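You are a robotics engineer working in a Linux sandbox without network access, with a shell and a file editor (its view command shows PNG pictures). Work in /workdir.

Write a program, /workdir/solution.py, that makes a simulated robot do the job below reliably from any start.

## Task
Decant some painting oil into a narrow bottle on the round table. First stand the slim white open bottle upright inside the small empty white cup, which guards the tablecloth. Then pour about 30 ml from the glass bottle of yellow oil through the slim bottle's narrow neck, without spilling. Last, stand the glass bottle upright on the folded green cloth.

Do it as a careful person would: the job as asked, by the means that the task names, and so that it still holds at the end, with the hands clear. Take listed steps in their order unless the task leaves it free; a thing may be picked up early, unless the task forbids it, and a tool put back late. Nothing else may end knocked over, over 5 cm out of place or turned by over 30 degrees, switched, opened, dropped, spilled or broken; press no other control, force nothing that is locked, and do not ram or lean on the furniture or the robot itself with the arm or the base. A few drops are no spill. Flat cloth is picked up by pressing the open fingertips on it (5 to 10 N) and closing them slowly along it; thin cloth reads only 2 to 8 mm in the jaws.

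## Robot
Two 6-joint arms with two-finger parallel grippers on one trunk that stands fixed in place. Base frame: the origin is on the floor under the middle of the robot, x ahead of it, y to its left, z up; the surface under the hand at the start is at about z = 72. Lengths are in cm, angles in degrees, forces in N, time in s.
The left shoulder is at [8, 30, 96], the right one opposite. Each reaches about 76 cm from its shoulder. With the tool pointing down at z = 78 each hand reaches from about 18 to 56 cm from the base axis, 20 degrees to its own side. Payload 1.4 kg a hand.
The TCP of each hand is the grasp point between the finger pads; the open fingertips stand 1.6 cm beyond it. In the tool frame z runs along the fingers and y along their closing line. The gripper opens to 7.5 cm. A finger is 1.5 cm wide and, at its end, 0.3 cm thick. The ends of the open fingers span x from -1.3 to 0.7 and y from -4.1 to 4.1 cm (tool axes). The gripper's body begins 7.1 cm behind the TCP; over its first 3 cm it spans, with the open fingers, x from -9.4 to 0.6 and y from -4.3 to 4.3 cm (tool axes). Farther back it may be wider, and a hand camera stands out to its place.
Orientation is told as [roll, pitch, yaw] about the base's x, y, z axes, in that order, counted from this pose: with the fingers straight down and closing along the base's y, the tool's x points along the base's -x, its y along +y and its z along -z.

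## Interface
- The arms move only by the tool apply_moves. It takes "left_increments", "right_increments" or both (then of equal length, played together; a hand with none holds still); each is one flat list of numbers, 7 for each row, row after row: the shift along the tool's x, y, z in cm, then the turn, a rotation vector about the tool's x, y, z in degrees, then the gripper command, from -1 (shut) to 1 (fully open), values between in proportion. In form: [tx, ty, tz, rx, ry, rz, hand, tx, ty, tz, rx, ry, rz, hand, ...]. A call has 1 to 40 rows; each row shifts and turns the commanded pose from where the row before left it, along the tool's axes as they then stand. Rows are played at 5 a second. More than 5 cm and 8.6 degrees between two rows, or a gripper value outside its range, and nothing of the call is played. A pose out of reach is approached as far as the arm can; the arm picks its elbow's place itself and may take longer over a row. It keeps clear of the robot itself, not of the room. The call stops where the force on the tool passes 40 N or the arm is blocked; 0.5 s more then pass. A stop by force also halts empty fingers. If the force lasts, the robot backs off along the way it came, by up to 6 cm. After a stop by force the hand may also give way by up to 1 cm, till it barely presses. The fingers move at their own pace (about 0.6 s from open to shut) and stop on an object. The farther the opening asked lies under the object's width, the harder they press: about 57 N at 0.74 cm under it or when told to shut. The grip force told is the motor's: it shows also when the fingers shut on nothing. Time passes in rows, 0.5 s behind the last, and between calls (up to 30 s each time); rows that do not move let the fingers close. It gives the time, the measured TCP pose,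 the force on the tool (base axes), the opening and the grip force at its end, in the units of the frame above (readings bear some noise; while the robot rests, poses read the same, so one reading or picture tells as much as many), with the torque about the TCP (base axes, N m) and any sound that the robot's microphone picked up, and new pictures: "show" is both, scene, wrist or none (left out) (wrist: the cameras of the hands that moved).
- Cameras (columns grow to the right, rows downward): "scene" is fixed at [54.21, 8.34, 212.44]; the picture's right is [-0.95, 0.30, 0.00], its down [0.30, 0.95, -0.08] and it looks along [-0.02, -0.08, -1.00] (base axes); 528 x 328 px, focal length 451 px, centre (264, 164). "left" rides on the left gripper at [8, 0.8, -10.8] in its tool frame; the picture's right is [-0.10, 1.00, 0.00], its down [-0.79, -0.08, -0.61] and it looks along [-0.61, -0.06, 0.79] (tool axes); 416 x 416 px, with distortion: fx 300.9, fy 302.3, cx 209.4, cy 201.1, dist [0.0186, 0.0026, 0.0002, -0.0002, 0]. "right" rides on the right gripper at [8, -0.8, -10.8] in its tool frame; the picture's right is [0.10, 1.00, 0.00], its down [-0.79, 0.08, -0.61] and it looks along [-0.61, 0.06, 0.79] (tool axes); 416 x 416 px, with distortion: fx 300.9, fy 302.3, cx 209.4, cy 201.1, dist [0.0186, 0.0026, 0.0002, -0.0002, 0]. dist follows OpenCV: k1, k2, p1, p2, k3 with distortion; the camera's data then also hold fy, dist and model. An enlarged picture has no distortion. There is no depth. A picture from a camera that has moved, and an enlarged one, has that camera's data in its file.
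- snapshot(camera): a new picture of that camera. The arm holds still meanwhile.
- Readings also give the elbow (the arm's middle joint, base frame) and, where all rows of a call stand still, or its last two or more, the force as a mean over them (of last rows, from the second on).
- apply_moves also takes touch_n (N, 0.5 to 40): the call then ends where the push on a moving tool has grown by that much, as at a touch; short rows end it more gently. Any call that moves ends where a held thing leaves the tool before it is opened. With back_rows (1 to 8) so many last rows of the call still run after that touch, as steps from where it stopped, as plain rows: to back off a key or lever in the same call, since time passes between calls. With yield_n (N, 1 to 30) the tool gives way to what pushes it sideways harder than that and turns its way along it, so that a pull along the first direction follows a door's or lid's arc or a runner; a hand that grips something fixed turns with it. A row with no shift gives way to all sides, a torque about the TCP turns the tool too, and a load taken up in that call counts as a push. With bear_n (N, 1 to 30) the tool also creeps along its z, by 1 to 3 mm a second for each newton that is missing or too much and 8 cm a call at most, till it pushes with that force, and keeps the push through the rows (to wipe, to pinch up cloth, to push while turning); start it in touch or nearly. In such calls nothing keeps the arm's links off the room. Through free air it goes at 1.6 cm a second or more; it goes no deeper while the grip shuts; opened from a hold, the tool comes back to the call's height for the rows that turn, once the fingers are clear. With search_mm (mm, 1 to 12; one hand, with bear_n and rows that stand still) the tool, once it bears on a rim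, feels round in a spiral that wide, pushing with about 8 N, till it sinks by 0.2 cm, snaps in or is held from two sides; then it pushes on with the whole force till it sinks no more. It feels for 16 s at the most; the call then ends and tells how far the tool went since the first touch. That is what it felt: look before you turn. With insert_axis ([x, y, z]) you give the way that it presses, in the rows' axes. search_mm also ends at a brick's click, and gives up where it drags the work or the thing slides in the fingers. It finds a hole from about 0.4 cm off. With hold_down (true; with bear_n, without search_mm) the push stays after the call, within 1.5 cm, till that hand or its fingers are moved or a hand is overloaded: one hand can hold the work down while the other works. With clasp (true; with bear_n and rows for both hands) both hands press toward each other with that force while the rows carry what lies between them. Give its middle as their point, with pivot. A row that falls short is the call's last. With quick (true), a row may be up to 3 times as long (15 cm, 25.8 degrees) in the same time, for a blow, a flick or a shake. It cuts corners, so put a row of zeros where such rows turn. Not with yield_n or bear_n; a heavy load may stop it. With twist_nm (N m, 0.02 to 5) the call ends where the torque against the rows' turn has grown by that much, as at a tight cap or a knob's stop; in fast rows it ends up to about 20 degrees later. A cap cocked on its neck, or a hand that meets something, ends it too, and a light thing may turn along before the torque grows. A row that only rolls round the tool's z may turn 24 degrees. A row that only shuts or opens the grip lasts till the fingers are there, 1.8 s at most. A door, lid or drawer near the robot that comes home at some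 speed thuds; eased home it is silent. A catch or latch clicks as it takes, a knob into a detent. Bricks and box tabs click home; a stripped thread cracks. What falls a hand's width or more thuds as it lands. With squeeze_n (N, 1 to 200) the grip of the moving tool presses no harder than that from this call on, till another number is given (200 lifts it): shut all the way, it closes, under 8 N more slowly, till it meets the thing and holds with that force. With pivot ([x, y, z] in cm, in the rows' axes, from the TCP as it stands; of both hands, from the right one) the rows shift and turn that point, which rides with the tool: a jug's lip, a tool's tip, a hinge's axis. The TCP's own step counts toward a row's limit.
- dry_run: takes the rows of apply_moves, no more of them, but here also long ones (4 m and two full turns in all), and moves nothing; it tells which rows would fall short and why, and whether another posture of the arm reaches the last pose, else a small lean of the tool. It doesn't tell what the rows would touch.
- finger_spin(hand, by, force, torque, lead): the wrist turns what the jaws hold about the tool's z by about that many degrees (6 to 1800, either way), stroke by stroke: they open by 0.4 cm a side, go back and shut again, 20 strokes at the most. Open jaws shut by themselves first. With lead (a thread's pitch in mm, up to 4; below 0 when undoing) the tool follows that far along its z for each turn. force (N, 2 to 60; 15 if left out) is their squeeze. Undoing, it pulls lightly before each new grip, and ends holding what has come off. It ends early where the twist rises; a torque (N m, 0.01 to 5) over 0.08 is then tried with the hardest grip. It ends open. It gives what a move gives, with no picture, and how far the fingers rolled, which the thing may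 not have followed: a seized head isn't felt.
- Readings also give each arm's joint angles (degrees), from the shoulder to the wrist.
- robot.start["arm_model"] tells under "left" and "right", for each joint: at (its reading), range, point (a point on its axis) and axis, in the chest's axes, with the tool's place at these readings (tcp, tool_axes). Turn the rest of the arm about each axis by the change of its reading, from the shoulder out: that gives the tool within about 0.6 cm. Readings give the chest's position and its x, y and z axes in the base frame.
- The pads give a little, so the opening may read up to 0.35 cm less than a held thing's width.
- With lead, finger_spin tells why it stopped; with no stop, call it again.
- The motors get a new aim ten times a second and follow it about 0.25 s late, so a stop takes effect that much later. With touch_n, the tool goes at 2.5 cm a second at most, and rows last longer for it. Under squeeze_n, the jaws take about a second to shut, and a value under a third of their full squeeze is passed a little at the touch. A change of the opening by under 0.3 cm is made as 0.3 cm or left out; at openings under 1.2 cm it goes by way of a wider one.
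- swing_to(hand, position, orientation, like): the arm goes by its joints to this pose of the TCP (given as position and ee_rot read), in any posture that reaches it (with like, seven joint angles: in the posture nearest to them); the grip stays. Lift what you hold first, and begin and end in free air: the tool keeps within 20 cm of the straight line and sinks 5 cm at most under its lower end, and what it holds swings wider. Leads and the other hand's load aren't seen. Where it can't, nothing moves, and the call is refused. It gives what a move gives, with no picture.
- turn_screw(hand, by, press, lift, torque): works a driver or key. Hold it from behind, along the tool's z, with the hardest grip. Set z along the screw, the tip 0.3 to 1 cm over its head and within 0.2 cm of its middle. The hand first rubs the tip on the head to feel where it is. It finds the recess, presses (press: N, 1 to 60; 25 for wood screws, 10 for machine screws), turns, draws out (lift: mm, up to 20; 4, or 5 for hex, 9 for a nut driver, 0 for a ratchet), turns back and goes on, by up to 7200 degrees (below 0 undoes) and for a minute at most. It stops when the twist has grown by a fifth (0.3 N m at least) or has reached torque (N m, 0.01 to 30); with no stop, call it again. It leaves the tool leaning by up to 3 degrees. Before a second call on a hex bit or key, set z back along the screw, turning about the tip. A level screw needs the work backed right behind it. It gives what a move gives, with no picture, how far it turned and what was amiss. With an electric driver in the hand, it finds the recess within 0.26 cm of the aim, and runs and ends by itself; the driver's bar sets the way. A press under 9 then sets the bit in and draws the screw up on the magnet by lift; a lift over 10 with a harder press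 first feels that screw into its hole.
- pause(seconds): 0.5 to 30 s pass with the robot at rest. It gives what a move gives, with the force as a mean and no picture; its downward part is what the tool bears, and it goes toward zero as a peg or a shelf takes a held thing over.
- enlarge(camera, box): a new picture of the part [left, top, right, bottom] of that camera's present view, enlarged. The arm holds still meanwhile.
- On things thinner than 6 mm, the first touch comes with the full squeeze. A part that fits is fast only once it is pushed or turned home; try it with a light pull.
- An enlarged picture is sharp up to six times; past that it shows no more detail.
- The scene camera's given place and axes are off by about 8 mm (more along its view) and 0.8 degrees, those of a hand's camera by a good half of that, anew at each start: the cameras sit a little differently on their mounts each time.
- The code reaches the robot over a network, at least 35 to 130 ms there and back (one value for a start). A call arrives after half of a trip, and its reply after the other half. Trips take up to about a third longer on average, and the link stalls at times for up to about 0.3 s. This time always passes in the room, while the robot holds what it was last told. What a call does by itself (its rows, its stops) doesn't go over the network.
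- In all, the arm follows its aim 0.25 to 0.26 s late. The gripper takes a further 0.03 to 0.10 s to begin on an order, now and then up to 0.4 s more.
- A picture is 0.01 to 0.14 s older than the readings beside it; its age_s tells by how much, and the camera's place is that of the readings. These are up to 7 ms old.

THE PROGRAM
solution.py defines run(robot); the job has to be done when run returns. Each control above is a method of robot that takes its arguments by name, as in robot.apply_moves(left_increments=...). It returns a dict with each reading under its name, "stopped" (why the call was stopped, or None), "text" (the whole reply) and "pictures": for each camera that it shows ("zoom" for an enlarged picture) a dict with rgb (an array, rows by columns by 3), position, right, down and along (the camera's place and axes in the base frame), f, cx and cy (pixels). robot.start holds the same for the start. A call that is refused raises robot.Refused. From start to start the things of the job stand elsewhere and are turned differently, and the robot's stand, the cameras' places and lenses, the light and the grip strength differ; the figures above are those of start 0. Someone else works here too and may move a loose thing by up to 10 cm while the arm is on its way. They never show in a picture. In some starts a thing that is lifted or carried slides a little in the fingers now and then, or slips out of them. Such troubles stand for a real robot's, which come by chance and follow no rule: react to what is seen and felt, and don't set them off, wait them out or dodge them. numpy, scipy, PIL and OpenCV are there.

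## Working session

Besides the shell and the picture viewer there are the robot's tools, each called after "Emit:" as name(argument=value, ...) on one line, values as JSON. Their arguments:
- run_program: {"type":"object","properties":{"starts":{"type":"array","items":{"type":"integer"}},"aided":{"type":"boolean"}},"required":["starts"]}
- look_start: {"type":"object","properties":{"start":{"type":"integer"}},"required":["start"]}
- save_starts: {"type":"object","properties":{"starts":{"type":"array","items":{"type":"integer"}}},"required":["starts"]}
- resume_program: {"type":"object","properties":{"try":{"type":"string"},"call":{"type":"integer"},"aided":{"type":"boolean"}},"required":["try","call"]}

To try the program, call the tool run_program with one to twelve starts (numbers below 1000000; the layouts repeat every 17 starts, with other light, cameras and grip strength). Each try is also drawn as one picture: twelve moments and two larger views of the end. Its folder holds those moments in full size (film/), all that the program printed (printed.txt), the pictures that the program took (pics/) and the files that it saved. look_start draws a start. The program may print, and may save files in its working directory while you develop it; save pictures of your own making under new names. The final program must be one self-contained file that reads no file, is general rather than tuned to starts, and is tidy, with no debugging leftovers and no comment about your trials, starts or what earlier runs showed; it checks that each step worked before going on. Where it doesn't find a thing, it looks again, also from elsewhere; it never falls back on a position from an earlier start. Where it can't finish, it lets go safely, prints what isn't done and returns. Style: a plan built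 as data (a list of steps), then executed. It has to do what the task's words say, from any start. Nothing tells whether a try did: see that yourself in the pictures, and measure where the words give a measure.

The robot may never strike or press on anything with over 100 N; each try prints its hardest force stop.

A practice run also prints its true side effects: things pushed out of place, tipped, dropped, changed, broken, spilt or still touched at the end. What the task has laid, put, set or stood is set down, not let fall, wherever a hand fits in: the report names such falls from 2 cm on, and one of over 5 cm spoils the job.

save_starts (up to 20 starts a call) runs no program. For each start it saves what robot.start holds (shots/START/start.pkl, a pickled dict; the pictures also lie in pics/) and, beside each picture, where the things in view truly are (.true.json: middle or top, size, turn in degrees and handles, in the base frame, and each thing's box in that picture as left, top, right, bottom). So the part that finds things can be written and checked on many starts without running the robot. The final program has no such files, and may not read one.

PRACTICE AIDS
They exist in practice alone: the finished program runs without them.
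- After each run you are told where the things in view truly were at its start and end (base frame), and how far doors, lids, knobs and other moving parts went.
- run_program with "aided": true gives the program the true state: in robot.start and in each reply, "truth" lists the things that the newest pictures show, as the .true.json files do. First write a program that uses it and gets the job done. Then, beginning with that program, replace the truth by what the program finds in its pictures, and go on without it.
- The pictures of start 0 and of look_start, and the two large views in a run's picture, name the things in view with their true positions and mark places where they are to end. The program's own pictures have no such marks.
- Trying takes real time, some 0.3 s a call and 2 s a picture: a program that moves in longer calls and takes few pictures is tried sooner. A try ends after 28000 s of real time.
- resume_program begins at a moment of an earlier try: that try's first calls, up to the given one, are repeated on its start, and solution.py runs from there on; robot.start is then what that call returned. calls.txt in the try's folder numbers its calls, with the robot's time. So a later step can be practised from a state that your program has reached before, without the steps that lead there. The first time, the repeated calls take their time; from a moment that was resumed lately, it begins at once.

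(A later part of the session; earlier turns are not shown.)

Emit:
run_program(starts=[103,104,107,108,114,115,116,117], aided=true)

```text
start 103: the program ran to its end; ended at 430 s after 161 calls; force stops 0; side effects: none; picture: runs/028_start103/film.png
truly, at the start (base frame, cm): empty varnish bottle middle [61.9, 24.3, 79.5], turned 75.0 degrees; mixing cup top [56.1, 16.1, 72.4], turned 48.0 degrees; linseed oil bottle middle [40.6, -0.8, 79.1], turned -131.0 degrees; folded cleaning cloth middle [53.7, -14.2, 73.0], turned -89.0 degrees; water tub middle [50.3, -41.3, 78.2], turned -153.0 degrees; mixing cup middle [56.1, 16.1, 75.5], turned 48.0 degrees; paint tube middle [65.2, -30.9, 72.7], turned 130.0 degrees; paint tube middle [66.8, -32.6, 72.7], turned 130.0 degrees; tube cap middle [68.8, -27.8, 73.1], turned 130.0 degrees; paint tube middle [68.4, -34.3, 72.7], turned 130.0 degrees; white bottle cap middle [33.9, 1.4, 73.1], turned -135.0 degrees; narrow white paintbrush middle [72.8, 28.8, 79.2], turned -157.0 degrees; tube cap middle [70.4, -29.6, 73.1], turned 130.0 degrees; paint tube middle [69.7, -36.3, 72.7], turned 130.0 degrees; tube cap middle [72.0, -31.3, 73.1], turned 130.0 degrees; red brush pot middle [73.8, 30.3, 77.0], turned -135.0 degrees
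truly, at the end (base frame, cm): empty varnish bottle middle [54.4, 17.0, 79.6], turned 25.0 degrees; mixing cup top [56.2, 16.1, 72.4], turned 48.0 degrees; linseed oil bottle middle [40.8, -0.8, 79.1], turned -129.0 degrees; folded cleaning cloth middle [53.7, -14.2, 73.0], turned -89.0 degrees; water tub middle [50.3, -41.3, 78.2], turned -153.0 degrees; mixing cup middle [56.2, 16.1, 75.5], turned 48.0 degrees; white bottle cap middle [33.9, 1.4, 73.1], turned -135.0 degrees; paint tube middle [65.2, -30.9, 72.7], turned 130.0 degrees
truly, parts that move: charcoal box tray slides from 0 (shut) to 82 (open) mm: 0 at the start, 0 to 0 on the way, 0 at the end
setback: stopped in row 30 (right hand): the arm was blocked; the commanded pose is now the measured one
pouring is broken off: stopped in row 3 (right hand): the arm was blocked; the commanded pose is now the measured one
setback: stopped in row 6 (right hand): the arm was blocked; the commanded pose is now the measured one
setback: the slim bottle's neck is not where it was expected
setback: the slim bottle's neck is not where it was expected
setback: the slim bottle's neck is not where it was expected
not done: pour 30 ml into the slim bottle; stand the oil bottle on the cloth; take the hands clear

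start 104: the program ran to its end; ended at 220 s after 140 calls; force stops 0; side effects: none; picture: runs/028_start104/film.png
truly, at the start (base frame, cm): empty varnish bottle middle [65.5, 11.4, 79.5], turned -148.0 degrees; mixing cup top [55.9, 3.5, 72.4], turned -154.0 degrees; linseed oil bottle middle [45.0, -7.1, 79.1], turned 20.0 degrees; folded cleaning cloth middle [60.5, -17.3, 73.0], turned 85.0 degrees; water tub middle [50.3, -48.4, 78.2], turned -153.0 degrees; white bottle cap middle [33.9, -5.7, 73.1], turned -135.0 degrees; paint tube middle [65.2, -37.9, 72.7], turned 130.0 degrees; paint tube middle [66.8, -39.7, 72.7], turned 130.0 degrees; tube cap middle [68.8, -34.9, 73.1], turned 130.0 degrees; mixing cup middle [55.9, 3.5, 75.5], turned -154.0 degrees; paint tube middle [68.4, -41.4, 72.7], turned 130.0 degrees; tube cap middle [70.4, -36.7, 73.1], turned 130.0 degrees; narrow white paintbrush middle [72.8, 21.7, 79.2], turned -157.0 degrees; paint tube middle [69.7, -43.4, 72.7], turned 130.0 degrees; wide orange flat paintbrush middle [76.0, 28.8, 83.9], turned -107.0 degrees; tube cap middle [72.0, -38.4, 73.1], turned 130.0 degrees
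truly, at the end (base frame, cm): empty varnish bottle middle [56.0, 3.4, 79.9], turned -159.0 degrees; mixing cup top [55.9, 3.5, 72.4], turned -154.0 degrees; linseed oil bottle middle [60.1, -15.2, 81.2], turned 2.0 degrees; folded cleaning cloth middle [60.5, -17.3, 73.0], turned 85.0 degrees; water tub middle [50.3, -48.4, 78.2], turned -153.0 degrees; white bottle cap middle [33.9, -5.7, 73.1], turned -135.0 degrees; paint tube middle [65.2, -37.9, 72.7], turned 130.0 degrees
done, with about 28 ml poured

start 107: the program ran to its end; ended at 217 s after 136 calls; force stops 0; side effects: none; picture: runs/028_start107/film.png
truly, at the start (base frame, cm): empty varnish bottle middle [68.7, 16.2, 79.5], turned 4.0 degrees; mixing cup top [62.7, 7.6, 72.4], turned 86.0 degrees; linseed oil bottle middle [61.2, -7.3, 79.1], turned -4.0 degrees; folded cleaning cloth middle [47.7, -21.3, 73.0], turned 141.0 degrees; water tub middle [57.4, -48.4, 78.2], turned -153.0 degrees; white bottle cap middle [41.0, -5.7, 73.1], turned -135.0 degrees; mixing cup middle [62.7, 7.6, 75.5], turned 86.0 degrees; paint tube middle [72.3, -37.9, 72.7], turned 130.0 degrees; paint tube middle [73.9, -39.7, 72.7], turned 130.0 degrees; tube cap middle [75.9, -34.9, 73.1], turned 130.0 degrees; paint tube middle [75.4, -41.4, 72.7], turned 130.0 degrees; narrow white paintbrush middle [79.8, 21.7, 79.2], turned -157.0 degrees; paint tube middle [76.8, -43.4, 72.7], turned 130.0 degrees; red brush pot middle [80.9, 23.2, 77.0], turned -135.0 degrees; wide orange flat paintbrush middle [83.1, 28.8, 83.9], turned -107.0 degrees; paint tube middle [78.5, -45.0, 72.7], turned 130.0 degrees
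truly, at the end (base frame, cm): empty varnish bottle middle [62.7, 7.6, 79.9], turned -24.0 degrees; mixing cup top [62.7, 7.6, 72.4], turned 85.0 degrees; linseed oil bottle middle [47.3, -20.3, 81.2], turned -15.0 degrees; folded cleaning cloth middle [47.7, -21.3, 73.0], turned 141.0 degrees; water tub middle [57.4, -48.4, 78.2], turned -153.0 degrees; white bottle cap middle [41.0, -5.7, 73.1], turned -135.0 degrees
done, with about 31 ml poured

start 108: the program ran to its end; ended at 232 s after 144 calls; force stops 0; side effects: none; picture: runs/028_start108/film.png
truly, at the start (base frame, cm): empty varnish bottle middle [67.2, 12.4, 79.5], turned -19.0 degrees; mixing cup top [58.0, 6.6, 72.4], turned -45.0 degrees; linseed oil bottle middle [47.0, 4.5, 79.1], turned -176.0 degrees; folded cleaning cloth middle [57.9, -15.9, 73.0], turned -137.0 degrees; water tub middle [53.9, -44.8, 78.2], turned -153.0 degrees; white bottle cap middle [37.5, -2.1, 73.1], turned -135.0 degrees; mixing cup middle [58.0, 6.6, 75.5], turned -45.0 degrees; paint tube middle [68.8, -34.4, 72.7], turned 130.0 degrees; paint tube middle [70.3, -36.1, 72.7], turned 130.0 degrees; tube cap middle [72.4, -31.4, 73.1], turned 130.0 degrees; paint tube middle [71.9, -37.9, 72.7], turned 130.0 degrees; tube cap middle [73.9, -33.1, 73.1], turned 130.0 degrees; narrow white paintbrush middle [76.3, 25.2, 79.2], turned -157.0 degrees; paint tube middle [73.2, -39.8, 72.7], turned 130.0 degrees; tube cap middle [75.5, -34.9, 73.1], turned 130.0 degrees; red brush pot middle [77.3, 26.7, 77.0], turned -135.0 degrees
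truly, at the end (base frame, cm): empty varnish bottle middle [58.1, 6.3, 79.9], turned -26.0 degrees; mixing cup top [57.8, 6.0, 72.4], turned -42.0 degrees; linseed oil bottle middle [58.1, -15.6, 81.2], turned 159.0 degrees; folded cleaning cloth middle [57.9, -15.9, 73.0], turned -137.0 degrees; water tub middle [53.9, -44.8, 78.2], turned -153.0 degrees; white bottle cap middle [37.5, -2.1, 73.1], turned -135.0 degrees; mixing cup middle [57.8, 6.0, 75.5], turned -42.0 degrees
done, with about 32 ml poured

start 114: the program ran to its end; ended at 229 s after 145 calls; force stops 0; side effects: none; picture: runs/028_start114/film.png
truly, at the start (base frame, cm): empty varnish bottle middle [51.2, 6.1, 79.5], turned -133.0 degrees; mixing cup top [55.3, 13.2, 72.4], turned 107.0 degrees; linseed oil bottle middle [41.9, 1.3, 79.1], turned -84.0 degrees; folded cleaning cloth middle [48.6, -15.7, 73.0], turned 100.0 degrees; water tub middle [46.8, -44.8, 78.2], turned -153.0 degrees; mixing cup middle [55.3, 13.2, 75.5], turned 107.0 degrees; paint tube middle [61.7, -34.4, 72.7], turned 130.0 degrees; paint tube middle [63.3, -36.1, 72.7], turned 130.0 degrees; tube cap middle [65.3, -31.4, 73.1], turned 130.0 degrees; paint tube middle [64.8, -37.9, 72.7], turned 130.0 degrees; narrow white paintbrush middle [69.2, 25.2, 79.2], turned -157.0 degrees; tube cap middle [66.9, -33.1, 73.1], turned 130.0 degrees; paint tube middle [66.2, -39.8, 72.7], turned 130.0 degrees; white bottle cap middle [30.4, -2.1, 73.1], turned -135.0 degrees; tube cap middle [68.4, -34.9, 73.1], turned 130.0 degrees; red brush pot middle [70.3, 26.7, 77.0], turned -135.0 degrees
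truly, at the end (base frame, cm): empty varnish bottle middle [55.7, 13.3, 79.9], turned -149.0 degrees; mixing cup top [55.3, 13.2, 72.4], turned 107.0 degrees; linseed oil bottle middle [49.4, -14.8, 81.2], turned -103.0 degrees; folded cleaning cloth middle [48.6, -15.7, 73.0], turned 100.0 degrees; water tub middle [46.8, -44.8, 78.2], turned -153.0 degrees; mixing cup middle [55.3, 13.2, 75.5], turned 107.0 degrees; white bottle cap middle [30.4, -2.1, 73.1], turned -135.0 degrees; paint tube middle [61.7, -34.4, 72.7], turned 130.0 degrees; paint tube middle [63.3, -36.1, 72.7], turned 130.0 degrees; tube cap middle [65.3, -31.4, 73.1], turned 130.0 degrees; narrow white paintbrush middle [69.2, 25.2, 79.2], turned -157.0 degrees; paint tube middle [64.8, -37.9, 72.7], turned 130.0 degrees; wide orange flat paintbrush middle [72.5, 32.3, 83.9], turned -107.0 degrees; tube cap middle [66.9, -33.1, 73.1], turned 130.0 degrees; paint tube middle [66.2, -39.8, 72.7], turned 130.0 degrees
truly, parts that move: charcoal box tray slides from 0 (shut) to 82 (open) mm: 0 at the start, 0 to 0 on the way, 0 at the end
done, with about 29 ml poured

start 115: the program ran to its end; ended at 226 s after 146 calls; force stops 0; side effects: none; picture: runs/028_start115/film.png
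truly, at the start (base frame, cm): empty varnish bottle middle [65.4, 3.7, 79.5], turned -28.0 degrees; mixing cup top [52.2, 2.7, 72.4], turned 118.0 degrees; linseed oil bottle middle [60.2, -3.8, 79.1], turned -122.0 degrees; folded cleaning cloth middle [47.4, -21.5, 73.0], turned 27.0 degrees; water tub middle [57.4, -48.4, 78.2], turned -153.0 degrees; white bottle cap middle [41.0, -5.7, 73.1], turned -135.0 degrees; mixing cup middle [52.2, 2.7, 75.5], turned 118.0 degrees; paint tube middle [72.3, -37.9, 72.7], turned 130.0 degrees; paint tube middle [73.9, -39.7, 72.7], turned 130.0 degrees; tube cap middle [75.9, -34.9, 73.1], turned 130.0 degrees; paint tube middle [75.4, -41.4, 72.7], turned 130.0 degrees; tube cap middle [77.5, -36.7, 73.1], turned 130.0 degrees; paint tube middle [76.8, -43.4, 72.7], turned 130.0 degrees; tube cap middle [79.0, -38.4, 73.1], turned 130.0 degrees; red brush pot middle [80.9, 23.2, 77.0], turned -135.0 degrees; tube cap middle [80.4, -40.4, 73.1], turned 130.0 degrees
truly, at the end (base frame, cm): empty varnish bottle middle [52.5, 2.6, 79.9], turned -7.0 degrees; mixing cup top [52.2, 2.7, 72.4], turned 117.0 degrees; linseed oil bottle middle [48.3, -20.0, 81.2], turned -132.0 degrees; folded cleaning cloth middle [47.4, -21.5, 73.0], turned 27.0 degrees; water tub middle [57.4, -48.4, 78.2], turned -153.0 degrees; white bottle cap middle [41.0, -5.7, 73.1], turned -135.0 degrees; mixing cup middle [52.2, 2.7, 75.5], turned 117.0 degrees
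truly, parts that move: charcoal box tray slides from 0 (shut) to 82 (open) mm: 0 at the start, 0 to 0 on the way, 0 at the end
done, with about 31 ml poured

start 116: the program ran to its end; ended at 220 s after 143 calls; force stops 0; side effects: none; picture: runs/028_start116/film.png
truly, at the start (base frame, cm): empty varnish bottle middle [68.5, 8.4, 79.5], turned -133.0 degrees; mixing cup top [58.1, 8.1, 72.4], turned 110.0 degrees; linseed oil bottle middle [51.1, -1.1, 79.1], turned 55.0 degrees; folded cleaning cloth middle [60.5, -15.1, 73.0], turned 147.0 degrees; water tub middle [57.4, -48.4, 78.2], turned -153.0 degrees; white bottle cap middle [41.0, -5.7, 73.1], turned -135.0 degrees; mixing cup middle [58.1, 8.1, 75.5], turned 110.0 degrees; paint tube middle [72.3, -37.9, 72.7], turned 130.0 degrees; paint tube middle [73.9, -39.7, 72.7], turned 130.0 degrees; tube cap middle [75.9, -34.9, 73.1], turned 130.0 degrees; paint tube middle [75.4, -41.4, 72.7], turned 130.0 degrees; narrow white paintbrush middle [79.8, 21.7, 79.2], turned -157.0 degrees; paint tube middle [76.8, -43.4, 72.7], turned 130.0 degrees; red brush pot middle [80.9, 23.2, 77.0], turned -135.0 degrees; wide orange flat paintbrush middle [83.1, 28.8, 83.9], turned -107.0 degrees; paint tube middle [78.5, -45.0, 72.7], turned 130.0 degrees
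truly, at the end (base frame, cm): empty varnish bottle middle [58.7, 8.1, 79.9], turned -129.0 degrees; mixing cup top [58.1, 8.1, 72.4], turned 110.0 degrees; linseed oil bottle middle [59.8, -15.4, 81.2], turned 30.0 degrees; folded cleaning cloth middle [60.5, -15.1, 73.0], turned 147.0 degrees; water tub middle [57.4, -48.4, 78.2], turned -153.0 degrees; white bottle cap middle [41.0, -5.7, 73.1], turned -135.0 degrees; mixing cup middle [58.1, 8.1, 75.5], turned 110.0 degrees
done, with about 30 ml poured

start 117: the program ran to its end; ended at 234 s after 169 calls; force stops 0; side effects: none; picture: runs/028_start117/film.png
truly, at the start (base frame, cm): empty varnish bottle middle [65.5, 15.2, 79.5], turned -127.0 degrees; mixing cup top [61.4, 6.1, 72.4], turned 122.0 degrees; linseed oil bottle middle [49.5, 0.4, 79.1], turned 160.0 degrees; folded cleaning cloth middle [58.4, -16.3, 73.0], turned 169.0 degrees; water tub middle [53.9, -44.8, 78.2], turned -153.0 degrees; white bottle cap middle [37.5, -2.1, 73.1], turned -135.0 degrees; paint tube middle [68.8, -34.4, 72.7], turned 130.0 degrees; mixing cup middle [61.4, 6.1, 75.5], turned 122.0 degrees; paint tube middle [70.3, -36.1, 72.7], turned 130.0 degrees; paint tube middle [71.9, -37.9, 72.7], turned 130.0 degrees; narrow white paintbrush middle [76.3, 25.2, 79.2], turned -157.0 degrees; paint tube middle [73.2, -39.8, 72.7], turned 130.0 degrees; red brush pot middle [77.3, 26.7, 77.0], turned -135.0 degrees; paint tube middle [75.0, -41.4, 72.7], turned 130.0 degrees; wide orange flat paintbrush middle [79.6, 32.3, 83.9], turned -107.0 degrees; wide white paintbrush middle [79.3, 25.3, 79.3], turned -138.0 degrees
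truly, at the end (base frame, cm): empty varnish bottle middle [61.7, 5.6, 79.9], turned -167.0 degrees; mixing cup top [61.4, 6.1, 72.4], turned 122.0 degrees; linseed oil bottle middle [58.1, -15.2, 81.2], turned 139.0 degrees; folded cleaning cloth middle [58.4, -16.3, 73.0], turned 169.0 degrees; water tub middle [53.9, -44.8, 78.2], turned -153.0 degrees; white bottle cap middle [37.5, -2.1, 73.1], turned -135.0 degrees
done, with about 30 ml poured
```

```bash
cd /workdir/dev; sed -n 450,930p prog.py
```

```text
def hand_spheres(half_opening):
    """Rows of x, y, z and radius in the tool frame that cover the gripper and its camera."""
    finger = ((-0.3, 0.2, 1, 0.9), (-1.2, 0.6, -1.3, 1.4), (-0.8, 1.3, -4.5, 1.7), (-4, 1, -3.5, 1.6),
              (-8.2, 1.4, -6, 1.7), (-4.5, 1.4, -6, 1.7), (-0.8, 1.4, -6, 1.7))
    return np.array([(x, s * (half_opening + y), z, r) for x, y, z, r in finger for s in (1, -1)]
                    + [(x, y, -8, 1.7) for x, y in product((-0.9, -4.5, -8), (-2.9, 0, 2.9))]
                    + [(-4.9, 0, -11, 3.1), (-4.9, 0, -14.5, 3.1), (1, 0, -12.5, 1), (4.5, 0, -12.5, 1),
                       (9.2, 0, -12.4, 2)])


class Link:
    """Passes calls on to the robot and keeps its newest readings."""

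    def __init__(self, robot):
        self.robot, self.readings = robot, dict(robot.start)

    def call(self, control, **arguments):
        reply = getattr(self.robot, control)(**arguments)
        self.readings.update(reply)
        return reply


class Arm:
    """An arm with its hand camera. Its moves allow for the joints' give and friction."""

    LOW = np.array([-140, -88, 2, -88, -88, -118.0])
    HIGH = np.array([140, 118, 175, 88, 88, 118.0])
    STIFFNESS = np.array([80, 80, 80, 10, 10, 10.0])                # N m per radian
    FRICTION = np.array([0.17, 0.65, 0.42, 0.43, 0.23, 0.22])       # as the lag that it causes
    FRICTION_PER_KG = np.array([0.45, 1.4, 0.2, 0.9, 0.25, 0.1])

    def __init__(self, link, side):
        self.link, self.side = link, side
        model, chest = link.readings["arm_model"][side], link.readings["chest position"]
        points, last_axis = np.add(model["point"], chest), np.array(model["axis"][6])
        wrist = points[6] + last_axis * ((points[5] - points[6]) @ last_axis)
        links = np.array([points[3] - points[1], points[4] - points[3], wrist - points[4]])
        self.base = np.array([points[0, 0], points[0, 1], points[1, 2]])
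        self.offset = apart(points[0], points[1])
        self.lengths = np.linalg.norm(links, axis=1)
        self.crook = 90 - elevation(links[1]) - model["at"][1] - model["at"][3]
        self.wrist = np.array(model["tool_axes"]) @ (wrist - chest - model["tcp"])
        self.bend = Pose()                  # from the tool as read to the tool as its camera finds it
        self.mount = Pose()                 # how far the camera sits off its given place
        self.trim = np.zeros((2, 6))        # learnt corrections for joints that turn back, and forth
        self.grip, self.held, self.grasp, self.mass, self.width = OPEN, None, None, 0.0, 0.0
        self.command, self.aim = self.reading, self.joints(self.reading)
        picture = link.readings["pictures"][side]
        with suppress(Trouble):
            fingers = View(picture).locate(FINGERS, self.pose, self.pose.p, (0.8, 0.8, 0.8, 0.3), *box(1.6, 1.6, 0.2))
            self.mount = Pose((self.pose.p - fingers.place) @ self.pose.R)
        self.lens = self.mount @ (self.pose.inverse() @ np.array(picture["position"]))

    @property
    def reading(self):
        roll, pitch, yaw = self.link.readings[f"{self.side}_ee_rot"]
        return Pose(self.link.readings[f"{self.side}_position"], hand_axes(yaw, -pitch, roll))

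    @property
    def opening(self):
        return self.link.readings[f"{self.side}_opening"]

    @property
    def pose(self):
        return self.reading @ self.bend

    @property
    def load(self):
        """The pose of what the hand holds."""
        return self.pose @ self.grasp

    @property
    def slid(self):
        """Whether the fingers have slid up onto the held bottle's shoulder."""
        return bool(self.held) and self.opening < self.width - 0.16

    def chain(self, q):
        """The places of the shoulder, the elbow and the two wrist joints, and the tool's pose as read."""
        out = heading(q[0])
        across = np.array([-out[1], out[0], 0.0])
        slopes = np.radians(np.cumsum(q[1:4]) + [0, self.crook, 0])[:, None]
        links = np.sin(slopes) * out + np.cos(slopes) * UP
        points = np.cumsum([self.base + self.offset * out, *(self.lengths[:, None] * links)], 0)
        x = np.cos(slopes[2]) * out - np.sin(slopes[2]) * UP
        R = np.stack([x, across, links[2]], 1) @ turn(-q[4] * X) @ turn(q[5] * UP)
        return points, Pose(points[3] - R @ self.wrist, R)

    def pose_at(self, q):
        return self.chain(q)[1] @ self.bend

    def joints(self, pose):
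        """The joint angles for a pose; for one out of reach, the elbow's falls below its range."""
        pose = pose @ self.bend.inverse()
        wrist = pose @ self.wrist - self.base
        out = heading(bearing(wrist))
        x, y, z = np.array([out, [-out[1], out[0], 0.0], UP]) @ pose.R
        slope = math.degrees(math.atan2(x[2], z[2])) % 360
        upper, fore, hand = self.lengths
        far, high = wrist @ out - self.offset - hand * sin(slope), wrist[2] - hand * cos(slope)
        fold = math.degrees(math.acos(np.clip((far ** 2 + high ** 2 - upper ** 2 - fore ** 2) / (2 * upper * fore), -1, 1)))
        shoulder = math.degrees(math.atan2(far, high) - math.atan2(fore * sin(fold), upper + fore * cos(fold)))
        elbow = fold - self.crook if fold > 0 else -20
        return np.array([bearing(wrist), shoulder, elbow, slope - shoulder - elbow,
                         math.degrees(math.asin(np.clip(y[2], -1, 1))), math.degrees(math.atan2(y[0], y[1]))])

    def slack(self, q):
        """How far, as an angle, the joints are from their limits and the elbow from straight."""
        return min((q - self.LOW).min(), (self.HIGH - q).min(), 0.5 * (q[2] + self.crook - 12))

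    def spheres(self, q):
        """Rows of x, y, z and radius that cover the arm and what it holds."""
        points, pose = self.chain(q)
        pose = pose @ self.bend
        hand = hand_spheres(self.opening / 2)
        limbs = [points[i] + (points[i + 1] - points[i]) * k / 4 for i in (0, 1) for k in range(1, 5)] + [points[3]]
        rows = [np.column_stack([pose @ hand[:, :3], hand[:, 3]]), [(*p, 4.0) for p in limbs]]
        if self.held:
            r, load = self.held.radius, pose @ self.grasp
            rows.append([(*load.at(h), r) for h in np.linspace(r / 2, self.held.height - r, 7)])
        return np.vstack(rows)

    def aiming(self, eye, target, dip, aside=0.0):
        """The pose that puts the camera at eye, with the target dip degrees below its axis and aside of it."""
        way = target - eye
        swerve = math.degrees(math.asin(min(0.9, max(-0.9, sin(aside) / cos(elevation(way))))))
        slope = elevation([apart(target, eye) * cos(swerve), 0, way[2]])
        R = hand_axes(bearing(way) + swerve, slope + dip + 90 - CAMERA_SLANT)
        return Pose(eye - R @ self.lens, R)

    def view(self, frame=None):
        """A new picture from the hand's camera, or of a part of it enlarged."""
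        if frame is None:
            picture = self.link.call("snapshot", camera=self.side)["pictures"][self.side]
        else:
            picture = self.link.call("enlarge", camera=self.side, box=frame)["pictures"]["zoom"]
        return View(picture, self.pose @ self.mount @ self.reading.inverse())

    def level_by(self, upright):
        """Take the lean that the camera finds in an upright thing to be the hand's own."""
        self.bend = Pose(R=self.reading.R.T @ upright.R.T @ self.pose.R)

    def line(self, goal, stride=1.2, swing=3.0, learn=True):
        self.follow([self.joints(pose) for pose in self.pose_at(self.aim).path_to(goal, stride, swing)], learn)

    def follow(self, path, learn=True):
        """Pass through these joint angles, leading each joint by what sag and friction take from it."""
        if min(map(self.slack, path)) < min(-3, self.slack(self.aim) - 1):
            raise Trouble(f"the {self.side} hand's way is out of reach")
        for part in np.array_split(np.array(path), math.ceil(len(path) / 32)):
            last, way, commands = self.joints(self.pose), np.zeros(6), []
            for q in part:
                moving = np.abs(q - last) > 0.05
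                way, last = np.where(moving, np.sign(q - last), way), np.where(moving, q, last)
                commands.append(self._lead(q, way))
            self.aim = part[-1]
            self._play(commands + [commands[-1], self._rest(self.aim)])
        if learn:
            miss = np.clip(self.aim - self.joints(self.pose), -1, 1) * (way != 0)
            self.trim = np.clip(self.trim + miss * np.where([way < 0, way > 0], 0.6, 0.3), -2.5, 2.5)

    def back_off(self):
        """Leave what is between the fingers, upward and back as far as the arm can."""
        start = self.pose_at(self.aim)
        for back, up in ((3, 8), (6, 5), (10, 0), (0, 8), (3, 3), (5, 0)):
            goal = backed(start, back).moved(up * UP)
            if self.slack(self.joints(goal)) > 0:
                self.line(goal)
                return

    def close_on(self, thing, pose):
        self.grip = SHUT
        self._play([self.command] * 7, squeeze_n=thing.squeeze)
        if abs(self.opening - 2 * thing.radius) > 0.5:
            raise Trouble(f"the fingers missed the {thing.name}")
        self.held, self.mass, self.width = thing, thing.mass, self.opening
        self.hold_at(pose)

    def hold_at(self, pose):
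        """Note where the held thing is, its x axis turned toward the hand."""
        grasp = self.pose.inverse() @ pose
        axis = unit(grasp.R[:, 2] * [1, 0, 1])
        toward = unit(axis * axis[2] - UP)
        self.grasp = Pose(grasp.at(10) - 10 * axis, np.stack([toward, np.cross(axis, toward), axis], 1))

    def lower(self, drop):
        """Go down by about drop, and on in small steps until the held thing rests on something."""
        start = self.pose_at(self.aim)
        self.line(start.moved((1.2 - drop) * UP), 0.8)
        for beyond in np.arange(-0.8, 4.5, 0.4):
            before = self.pose.p[2]
            self.line(start.moved(-(drop + beyond) * UP), 0.2, learn=False)
            height = self.pose.p[2]
            if height - self.pose_at(self.aim).p[2] > 0.7 and before - height < 0.15:
                self.mass = 0.0
                self.follow([self.joints(start.moved((height - start.p[2]) * UP))] * 3, learn=False)
                return
        raise Trouble(f"the {self.held.name} did not come to rest")

    def release(self):
        self.grip, self.held, self.mass = OPEN, None, 0.0
        self._play([self.command] * 5)

    def _sag(self, q):
        """The angles by which the joints give under the load."""
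        if not self.mass:
            return np.zeros(6)
        centre = self.bend @ self.grasp.at(0.4 * self.held.height)
        rise = [(self.chain(q + d)[1] @ centre - self.chain(q - d)[1] @ centre)[2] for d in np.eye(6) / 2]
        return np.degrees(9.81 * self.mass * np.degrees(rise) / 100 / self.STIFFNESS)

    def _lead(self, q, way, ease=0.0):
        """The command that brings the joints to q; ease is the share of the friction that bears the load."""
        friction, sag = self.FRICTION + self.mass * self.FRICTION_PER_KG, self._sag(q)
        q = q + np.select([way < 0, way > 0], self.trim, self.trim.mean(0))
        q = q + way * friction + sag - np.clip(sag, -ease * friction, ease * friction)
        return self.chain(np.clip(q, self.LOW + 0.3, self.HIGH - 0.3))[1]

    def _rest(self, q):
        """A command that holds the arm at q, near enough to it for the arm not to count as blocked."""
        for ease in np.linspace(0, 1, 11):
            command = self._lead(q, np.zeros(6), ease)
            if command.angle_to(self.chain(q)[1]) < 6.8:
                break
        return command

    def _play(self, commands, **options):
        rows = []
        for command in commands:
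            for pose in self.command.path_to(command, 4.8, 8.3):
                step, self.command = self.command.inverse() @ pose, pose
                rows.append([*step.p, *turn_vector(step.R), self.grip])
        for first in range(0, len(rows), 40):
            increments = [float(value) for row in rows[first:first + 40] for value in row]
            reply = self.link.call("apply_moves", **{f"{self.side}_increments": increments}, show="none", **options)
            trouble = reply["stopped"] or ""
            if self.held and (self.opening < 0.7 * self.held.radius or "left the tool" in trouble):
                trouble, self.held, self.mass = f"the {self.held.name} slipped out", None, 0.0
            if trouble:
                self.aim = self.joints(self.pose)
                if reply["stopped"]:
                    self.command = self.chain(self.aim + 0.7 * self._sag(self.aim))[1]
                raise Trouble(trouble)


# ---------------------------------------------------------------- the table: finding things and ways

class Table:
    """Knows where things stand, and moves the arms among them."""

    CENTRE = np.array([55.0, 2.0, TABLE])

    def __init__(self, robot):
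        self.link = Link(robot)
        self.arms = self.left, self.right = Arm(self.link, "left"), Arm(self.link, "right")
        self.places = {}
        self.spots = {}             # where the scene camera last had each thing
        self.misses = []            # from such spots to where a hand found the thing
        self.offset = np.zeros(3)   # the middle one of these
        self.marks = {}             # how well each thing matched when it was first found
        self.views = {}             # the overview in which each thing was last found
        self.doubts = []            # places where a close look did not confirm a thing
        self.unsure = set()
        self.nested = False         # the slim bottle is in the cup
        self.overview = View(robot.start["pictures"]["scene"])

    def note(self, thing, place):
        if thing is CUP and self.nested:
            self.places[SLIM] = self.places[SLIM] + place - self.places[CUP]
        self.places[thing] = place
        self.unsure.discard(thing)

    def loose(self):
        """The things that stand on the table by themselves."""
        away = [arm.held for arm in self.arms] + [SLIM] * self.nested
        return [thing for thing in (OIL, CUP, SLIM, CLOTH) if thing not in away]

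    def missing(self):
        return [thing for thing in self.loose() if thing not in self.places or thing in self.unsure]

    def survey(self):
        """Search the whole table for the missing things, from one view after another."""
        feet = grid(self.CENTRE, (X, 27, 0.5), (Y, 38, 0.5))
        for view, offset in self._overviews():
            for thing in self.missing():
                score, place = self._search(view, thing, feet, offset)
                if score > thing.enough:
                    self._spot(thing, place, view)
                    self.marks.setdefault(thing, score)
            if not self.missing():
                return
        raise Trouble(f"the {self.missing()[0].name} is not to be seen")

    def watch(self):
        """Follow things that have been moved, as far as the scene camera shows them."""
        view = self.scene()
        for thing in self.loose():
            feet = grid([*(self.places[thing] - self.offset)[:2], TABLE], (X, 12, 0.5), (Y, 12, 0.5))
            score, place = self._search(view, thing, feet, self.offset)
            if score > max(thing.enough, 0.85 * self.marks[thing]):
                self._spot(thing, place, view)

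    def anchor(self, thing):
        """A hand has measured this thing from close by: learn from it how far the scene camera is off."""
        miss, before = (self.places[thing] - self.spots[thing]) * [1, 1, 0], self.offset
        if np.linalg.norm(miss) < 4.5:
            self.misses.append(miss)
            self.offset = np.median(self.misses, 0)
            for other in set(self.loose()) - {thing}:
                self.note(other, self.places[other] + self.offset - before)

    def _spot(self, thing, place, view):
        self.note(thing, place)
        self.spots[thing], self.views[thing] = place - self.offset, view

    def scene(self):
        return View(self.link.call("snapshot", camera="scene")["pictures"]["scene"])

    def _search(self, view, thing, feet, offset):
        """The best match among these places, those that a close look has not confirmed counting less."""
        scores, places, trust = view.match(thing, feet), feet + offset, np.ones(len(feet))
        for other in set(self.loose()) - set(self.missing()) - {thing}:
            if CLOTH not in (thing, other):
                scores[apart(places, self.places[other]) < 4.0] = 0
        for doubted, place in self.doubts:
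            if doubted is thing and thing in self.unsure:
                trust[apart(places, place) < 4.5] *= 0.85
        best = np.argmax(scores + (scores > thing.enough) * trust * 10 * scores)
        return scores[best], places[best]

    def _overviews(self):
        yield self.scene(), self.offset
        free = [arm for arm in self.arms if not arm.held]
        for arm in free:
            self.park(arm)
        yield self.scene(), self.offset
        for arm in free:
            self.take_viewpoint(arm, self.CENTRE, 48, 50, dip=8)
            view = arm.view()
            self.park(arm)
            yield view, np.zeros(3)

    def free_spots(self, place):
        """Pairs of a penalty and a spot of bare tablecloth near a place."""
        for spot in grid([*place[:2], TABLE], (X, 9, 3), (Y, 9, 3)):
            patch = grid(spot - self.offset, (X, 4, 0.5), (Y, 4, 0.5))
            covered = np.mean(self.overview.sample(self.overview.maps["solid"], patch))
            if covered < 0.05 and apart(spot, self.places[CLOTH]) > 15:
                yield 0.2 + apart(spot, place) / 15, spot

    def sight(self, arm, thing, half, lean=3.0, view=None):
        """Measure a standing thing with a hand's camera, half cm around where it is thought to be."""
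        view, expected = view or arm.view(), Pose(self.places[thing])
        axes = box(half, min(half, 2.5), min(0.5, half / 6))
        try:
            sighting = view.locate(thing, expected, arm.pose.p, (half, half, 0.8, lean), *axes)
        except Trouble:
            self.doubts.append((thing, expected.p))
            self.unsure.add(thing)
            raise
        self.note(thing, sighting.place)
        return sighting

    def inspect(self, arm, thing, distance=31, rise=35, dip=10):
        """Take a close look at a thing, following it if it is moved."""
        for _ in range(4):
            before = self.places[thing]
            self.take_viewpoint(arm, before + 0.55 * thing.height * UP, distance, rise, dip, subject=(thing,))
            self.watch()
            expected = self.places[thing]
            if apart(expected, before) > 4.5:
                continue
            view = arm.view()
            try:
                sighting = self.sight(arm, thing, 4.5, view=view)
            except Trouble:
                sighting = self.sight(arm, thing, 13, view=view)
            if apart(sighting.place, expected) < 5:
                arm.level_by(sighting.seen)
                return
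        raise Trouble(f"the {thing.name} does not stay in place")

    def room(self, arm, spheres, spare=()):
        """The least distance from these spheres to the table, the things not spared and the other arm."""
        centres, radii = spheres[:, :3], spheres[:, 3]
        gaps = [centres[:, 2] - TABLE]
        for thing, place in self.places.items():
            if thing not in spare and thing is not CLOTH:
                out, over = apart(centres, place) - thing.radius, centres[:, 2] - TABLE - thing.height
                gaps.append(np.where(out > 0, np.hypot(out, np.maximum(over, 0)), np.maximum(out, over)))
        other = self.left if arm is self.right else self.right
        body = other.spheres(other.aim)
        gaps.append((cdist(centres, body[:, :3]) - body[:, 3]).min(1) - 1.5)
        return (np.min(gaps, 0) - radii).min()

    def choose(self, arm, options, purpose, spare=()):
        """Of options (penalty, poses, result), the result whose poses leave the arm most slack and room."""
        ranked = []
        for penalty, poses, result in options:
            joints = [arm.joints(pose) for pose in poses]
            slack = min(map(arm.slack, joints))
            if slack > 0:
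                ranked.append((min(slack, 12) / 12 - penalty, joints, result))
        best, choice = -math.inf, None
        for worth, joints, result in sorted(ranked, key=lambda entry: -entry[0]):
            if worth > best:
                room = min(self.room(arm, arm.spheres(q), spare) for q in joints)
                worth -= 2 * max(0, 1 - room / 3)
                if room > 0.2 and worth > best:
                    best, choice = worth, result
        if choice is None:
            raise OutOfReach(f"the {arm.side} hand cannot get into place to {purpose}")
        return choice

    def take_viewpoint(self, arm, target, distance, rise, dip, subject=()):
        """Bring a camera to look at target from about this distance and angle above it, past what the hand holds."""
        def options():
            home = bearing(arm.base - target)
            for swerve, farther, higher in product(range(-40, 41, 10), (0, 4, -3, 8, 14), (0, 10, 20, -7)):
                way = cos(rise + higher) * heading(home + swerve) + sin(rise + higher) * UP
                line = np.array([(*(target + d * way), 4.0) for d in range(9, 24, 3)])
                hidden = max(0.0, -self.room(arm, line, subject))
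                for aside in (-21, 21) if arm.held else (0,):
                    pose = arm.aiming(target + (distance + farther) * way, target, dip, aside)
                    yield abs(swerve + aside) / 200 + abs(farther) / 25 + abs(higher) / 40 + hidden / 3, [pose], pose

        self.travel(arm, self.choose(arm, options(), "look"))

    def park(self, arm):
        self.travel(arm, Pose(arm.base * [0, 1.1, 0] + [31, 0, TABLE + 27], hand_axes(0, 0)))

    def travel(self, arm, goal):
        """Go to a pose by the way, direct or raised or drawn in, that keeps best clear of everything."""
        def detours(pose):
            inward = heading(bearing(arm.base - pose.p))
            shifts = (7 * UP, 14 * UP, 10 * inward, 9 * inward + 9 * UP, -10 * pose.R[:, 2])
            joints = [arm.joints(pose.moved(shift)) for shift in shifts]
            return [[]] + [[q] for q in joints if arm.slack(q) > 0]

        def rooms(route):
            return np.array([self.room(arm, arm.spheres(q)) for q in joint_path(route, 4.0)])

        def spills(route):
            steepest = max(50, arm.load.tilt, (goal @ arm.grasp).tilt) + 3
            return any((arm.pose_at(q) @ arm.grasp).tilt > steepest for q in joint_path(route, 4.0))

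        def cost(route):
            if arm.held is OIL and spills(route):
                return math.inf
            return np.sum(np.maximum(5 - rooms(route), 0) ** 3 + 0.5)

        end = arm.joints(goal)
        if np.abs(end - arm.aim).max() < 0.5:
            return
        ways = product(detours(arm.pose_at(arm.aim)), detours(goal))
        routes = [[arm.aim, *first, *last, end] for first, last in ways]
        route = routes[0] if cost(routes[0]) < 30 else min(routes, key=cost)
        gaps = rooms(route)
        if cost(route) == math.inf or gaps.min() < min(0, gaps[0], gaps[-1]) - 0.3:
            raise Trouble(f"the {arm.side} hand finds no free way")
        arm.follow(joint_path(route, 2.0 if arm.held else 3.5, eased=True))


def joint_path(route, step, eased=False):
    """Joint angles along a route, about step degrees apart; eased, it starts and ends slowly."""
    marks = np.cumsum([0] + [np.max(np.abs(b - a) * [1, 1, 1, 0.7, 0.7, 0.5]) for a, b in zip(route, route[1:])])
    shares = np.linspace(0, 1, int(marks[-1] / step * (1.4 if eased else 1)) + 3)
    if eased:
        shares = (1 - np.cos(np.pi * shares)) / 2
    return np.transpose([np.interp(shares * marks[-1], marks, joint) for joint in np.transpose(route)])


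# ---------------------------------------------------------------- pouring

BORE_HEIGHTS = np.arange(0.375, OIL_HEIGHT, 0.05)
BORE_RADII = np.interp(BORE_HEIGHTS, (8.55, 10.02, 11.87), (2.74, 2.47, 1.14))


def volume_below(tilt, level):
    """The oil in the tilted bottle when its surface lies level cm above the collar's middle."""
    depth = np.clip((level - (BORE_HEIGHTS - COLLAR_HEIGHT) * cos(tilt)) / sin(tilt) / BORE_RADII, -1, 1)
    return 0.05 * np.sum(BORE_RADII ** 2 * (np.pi - np.arccos(depth) + depth * np.sqrt(1 - depth ** 2)))
```

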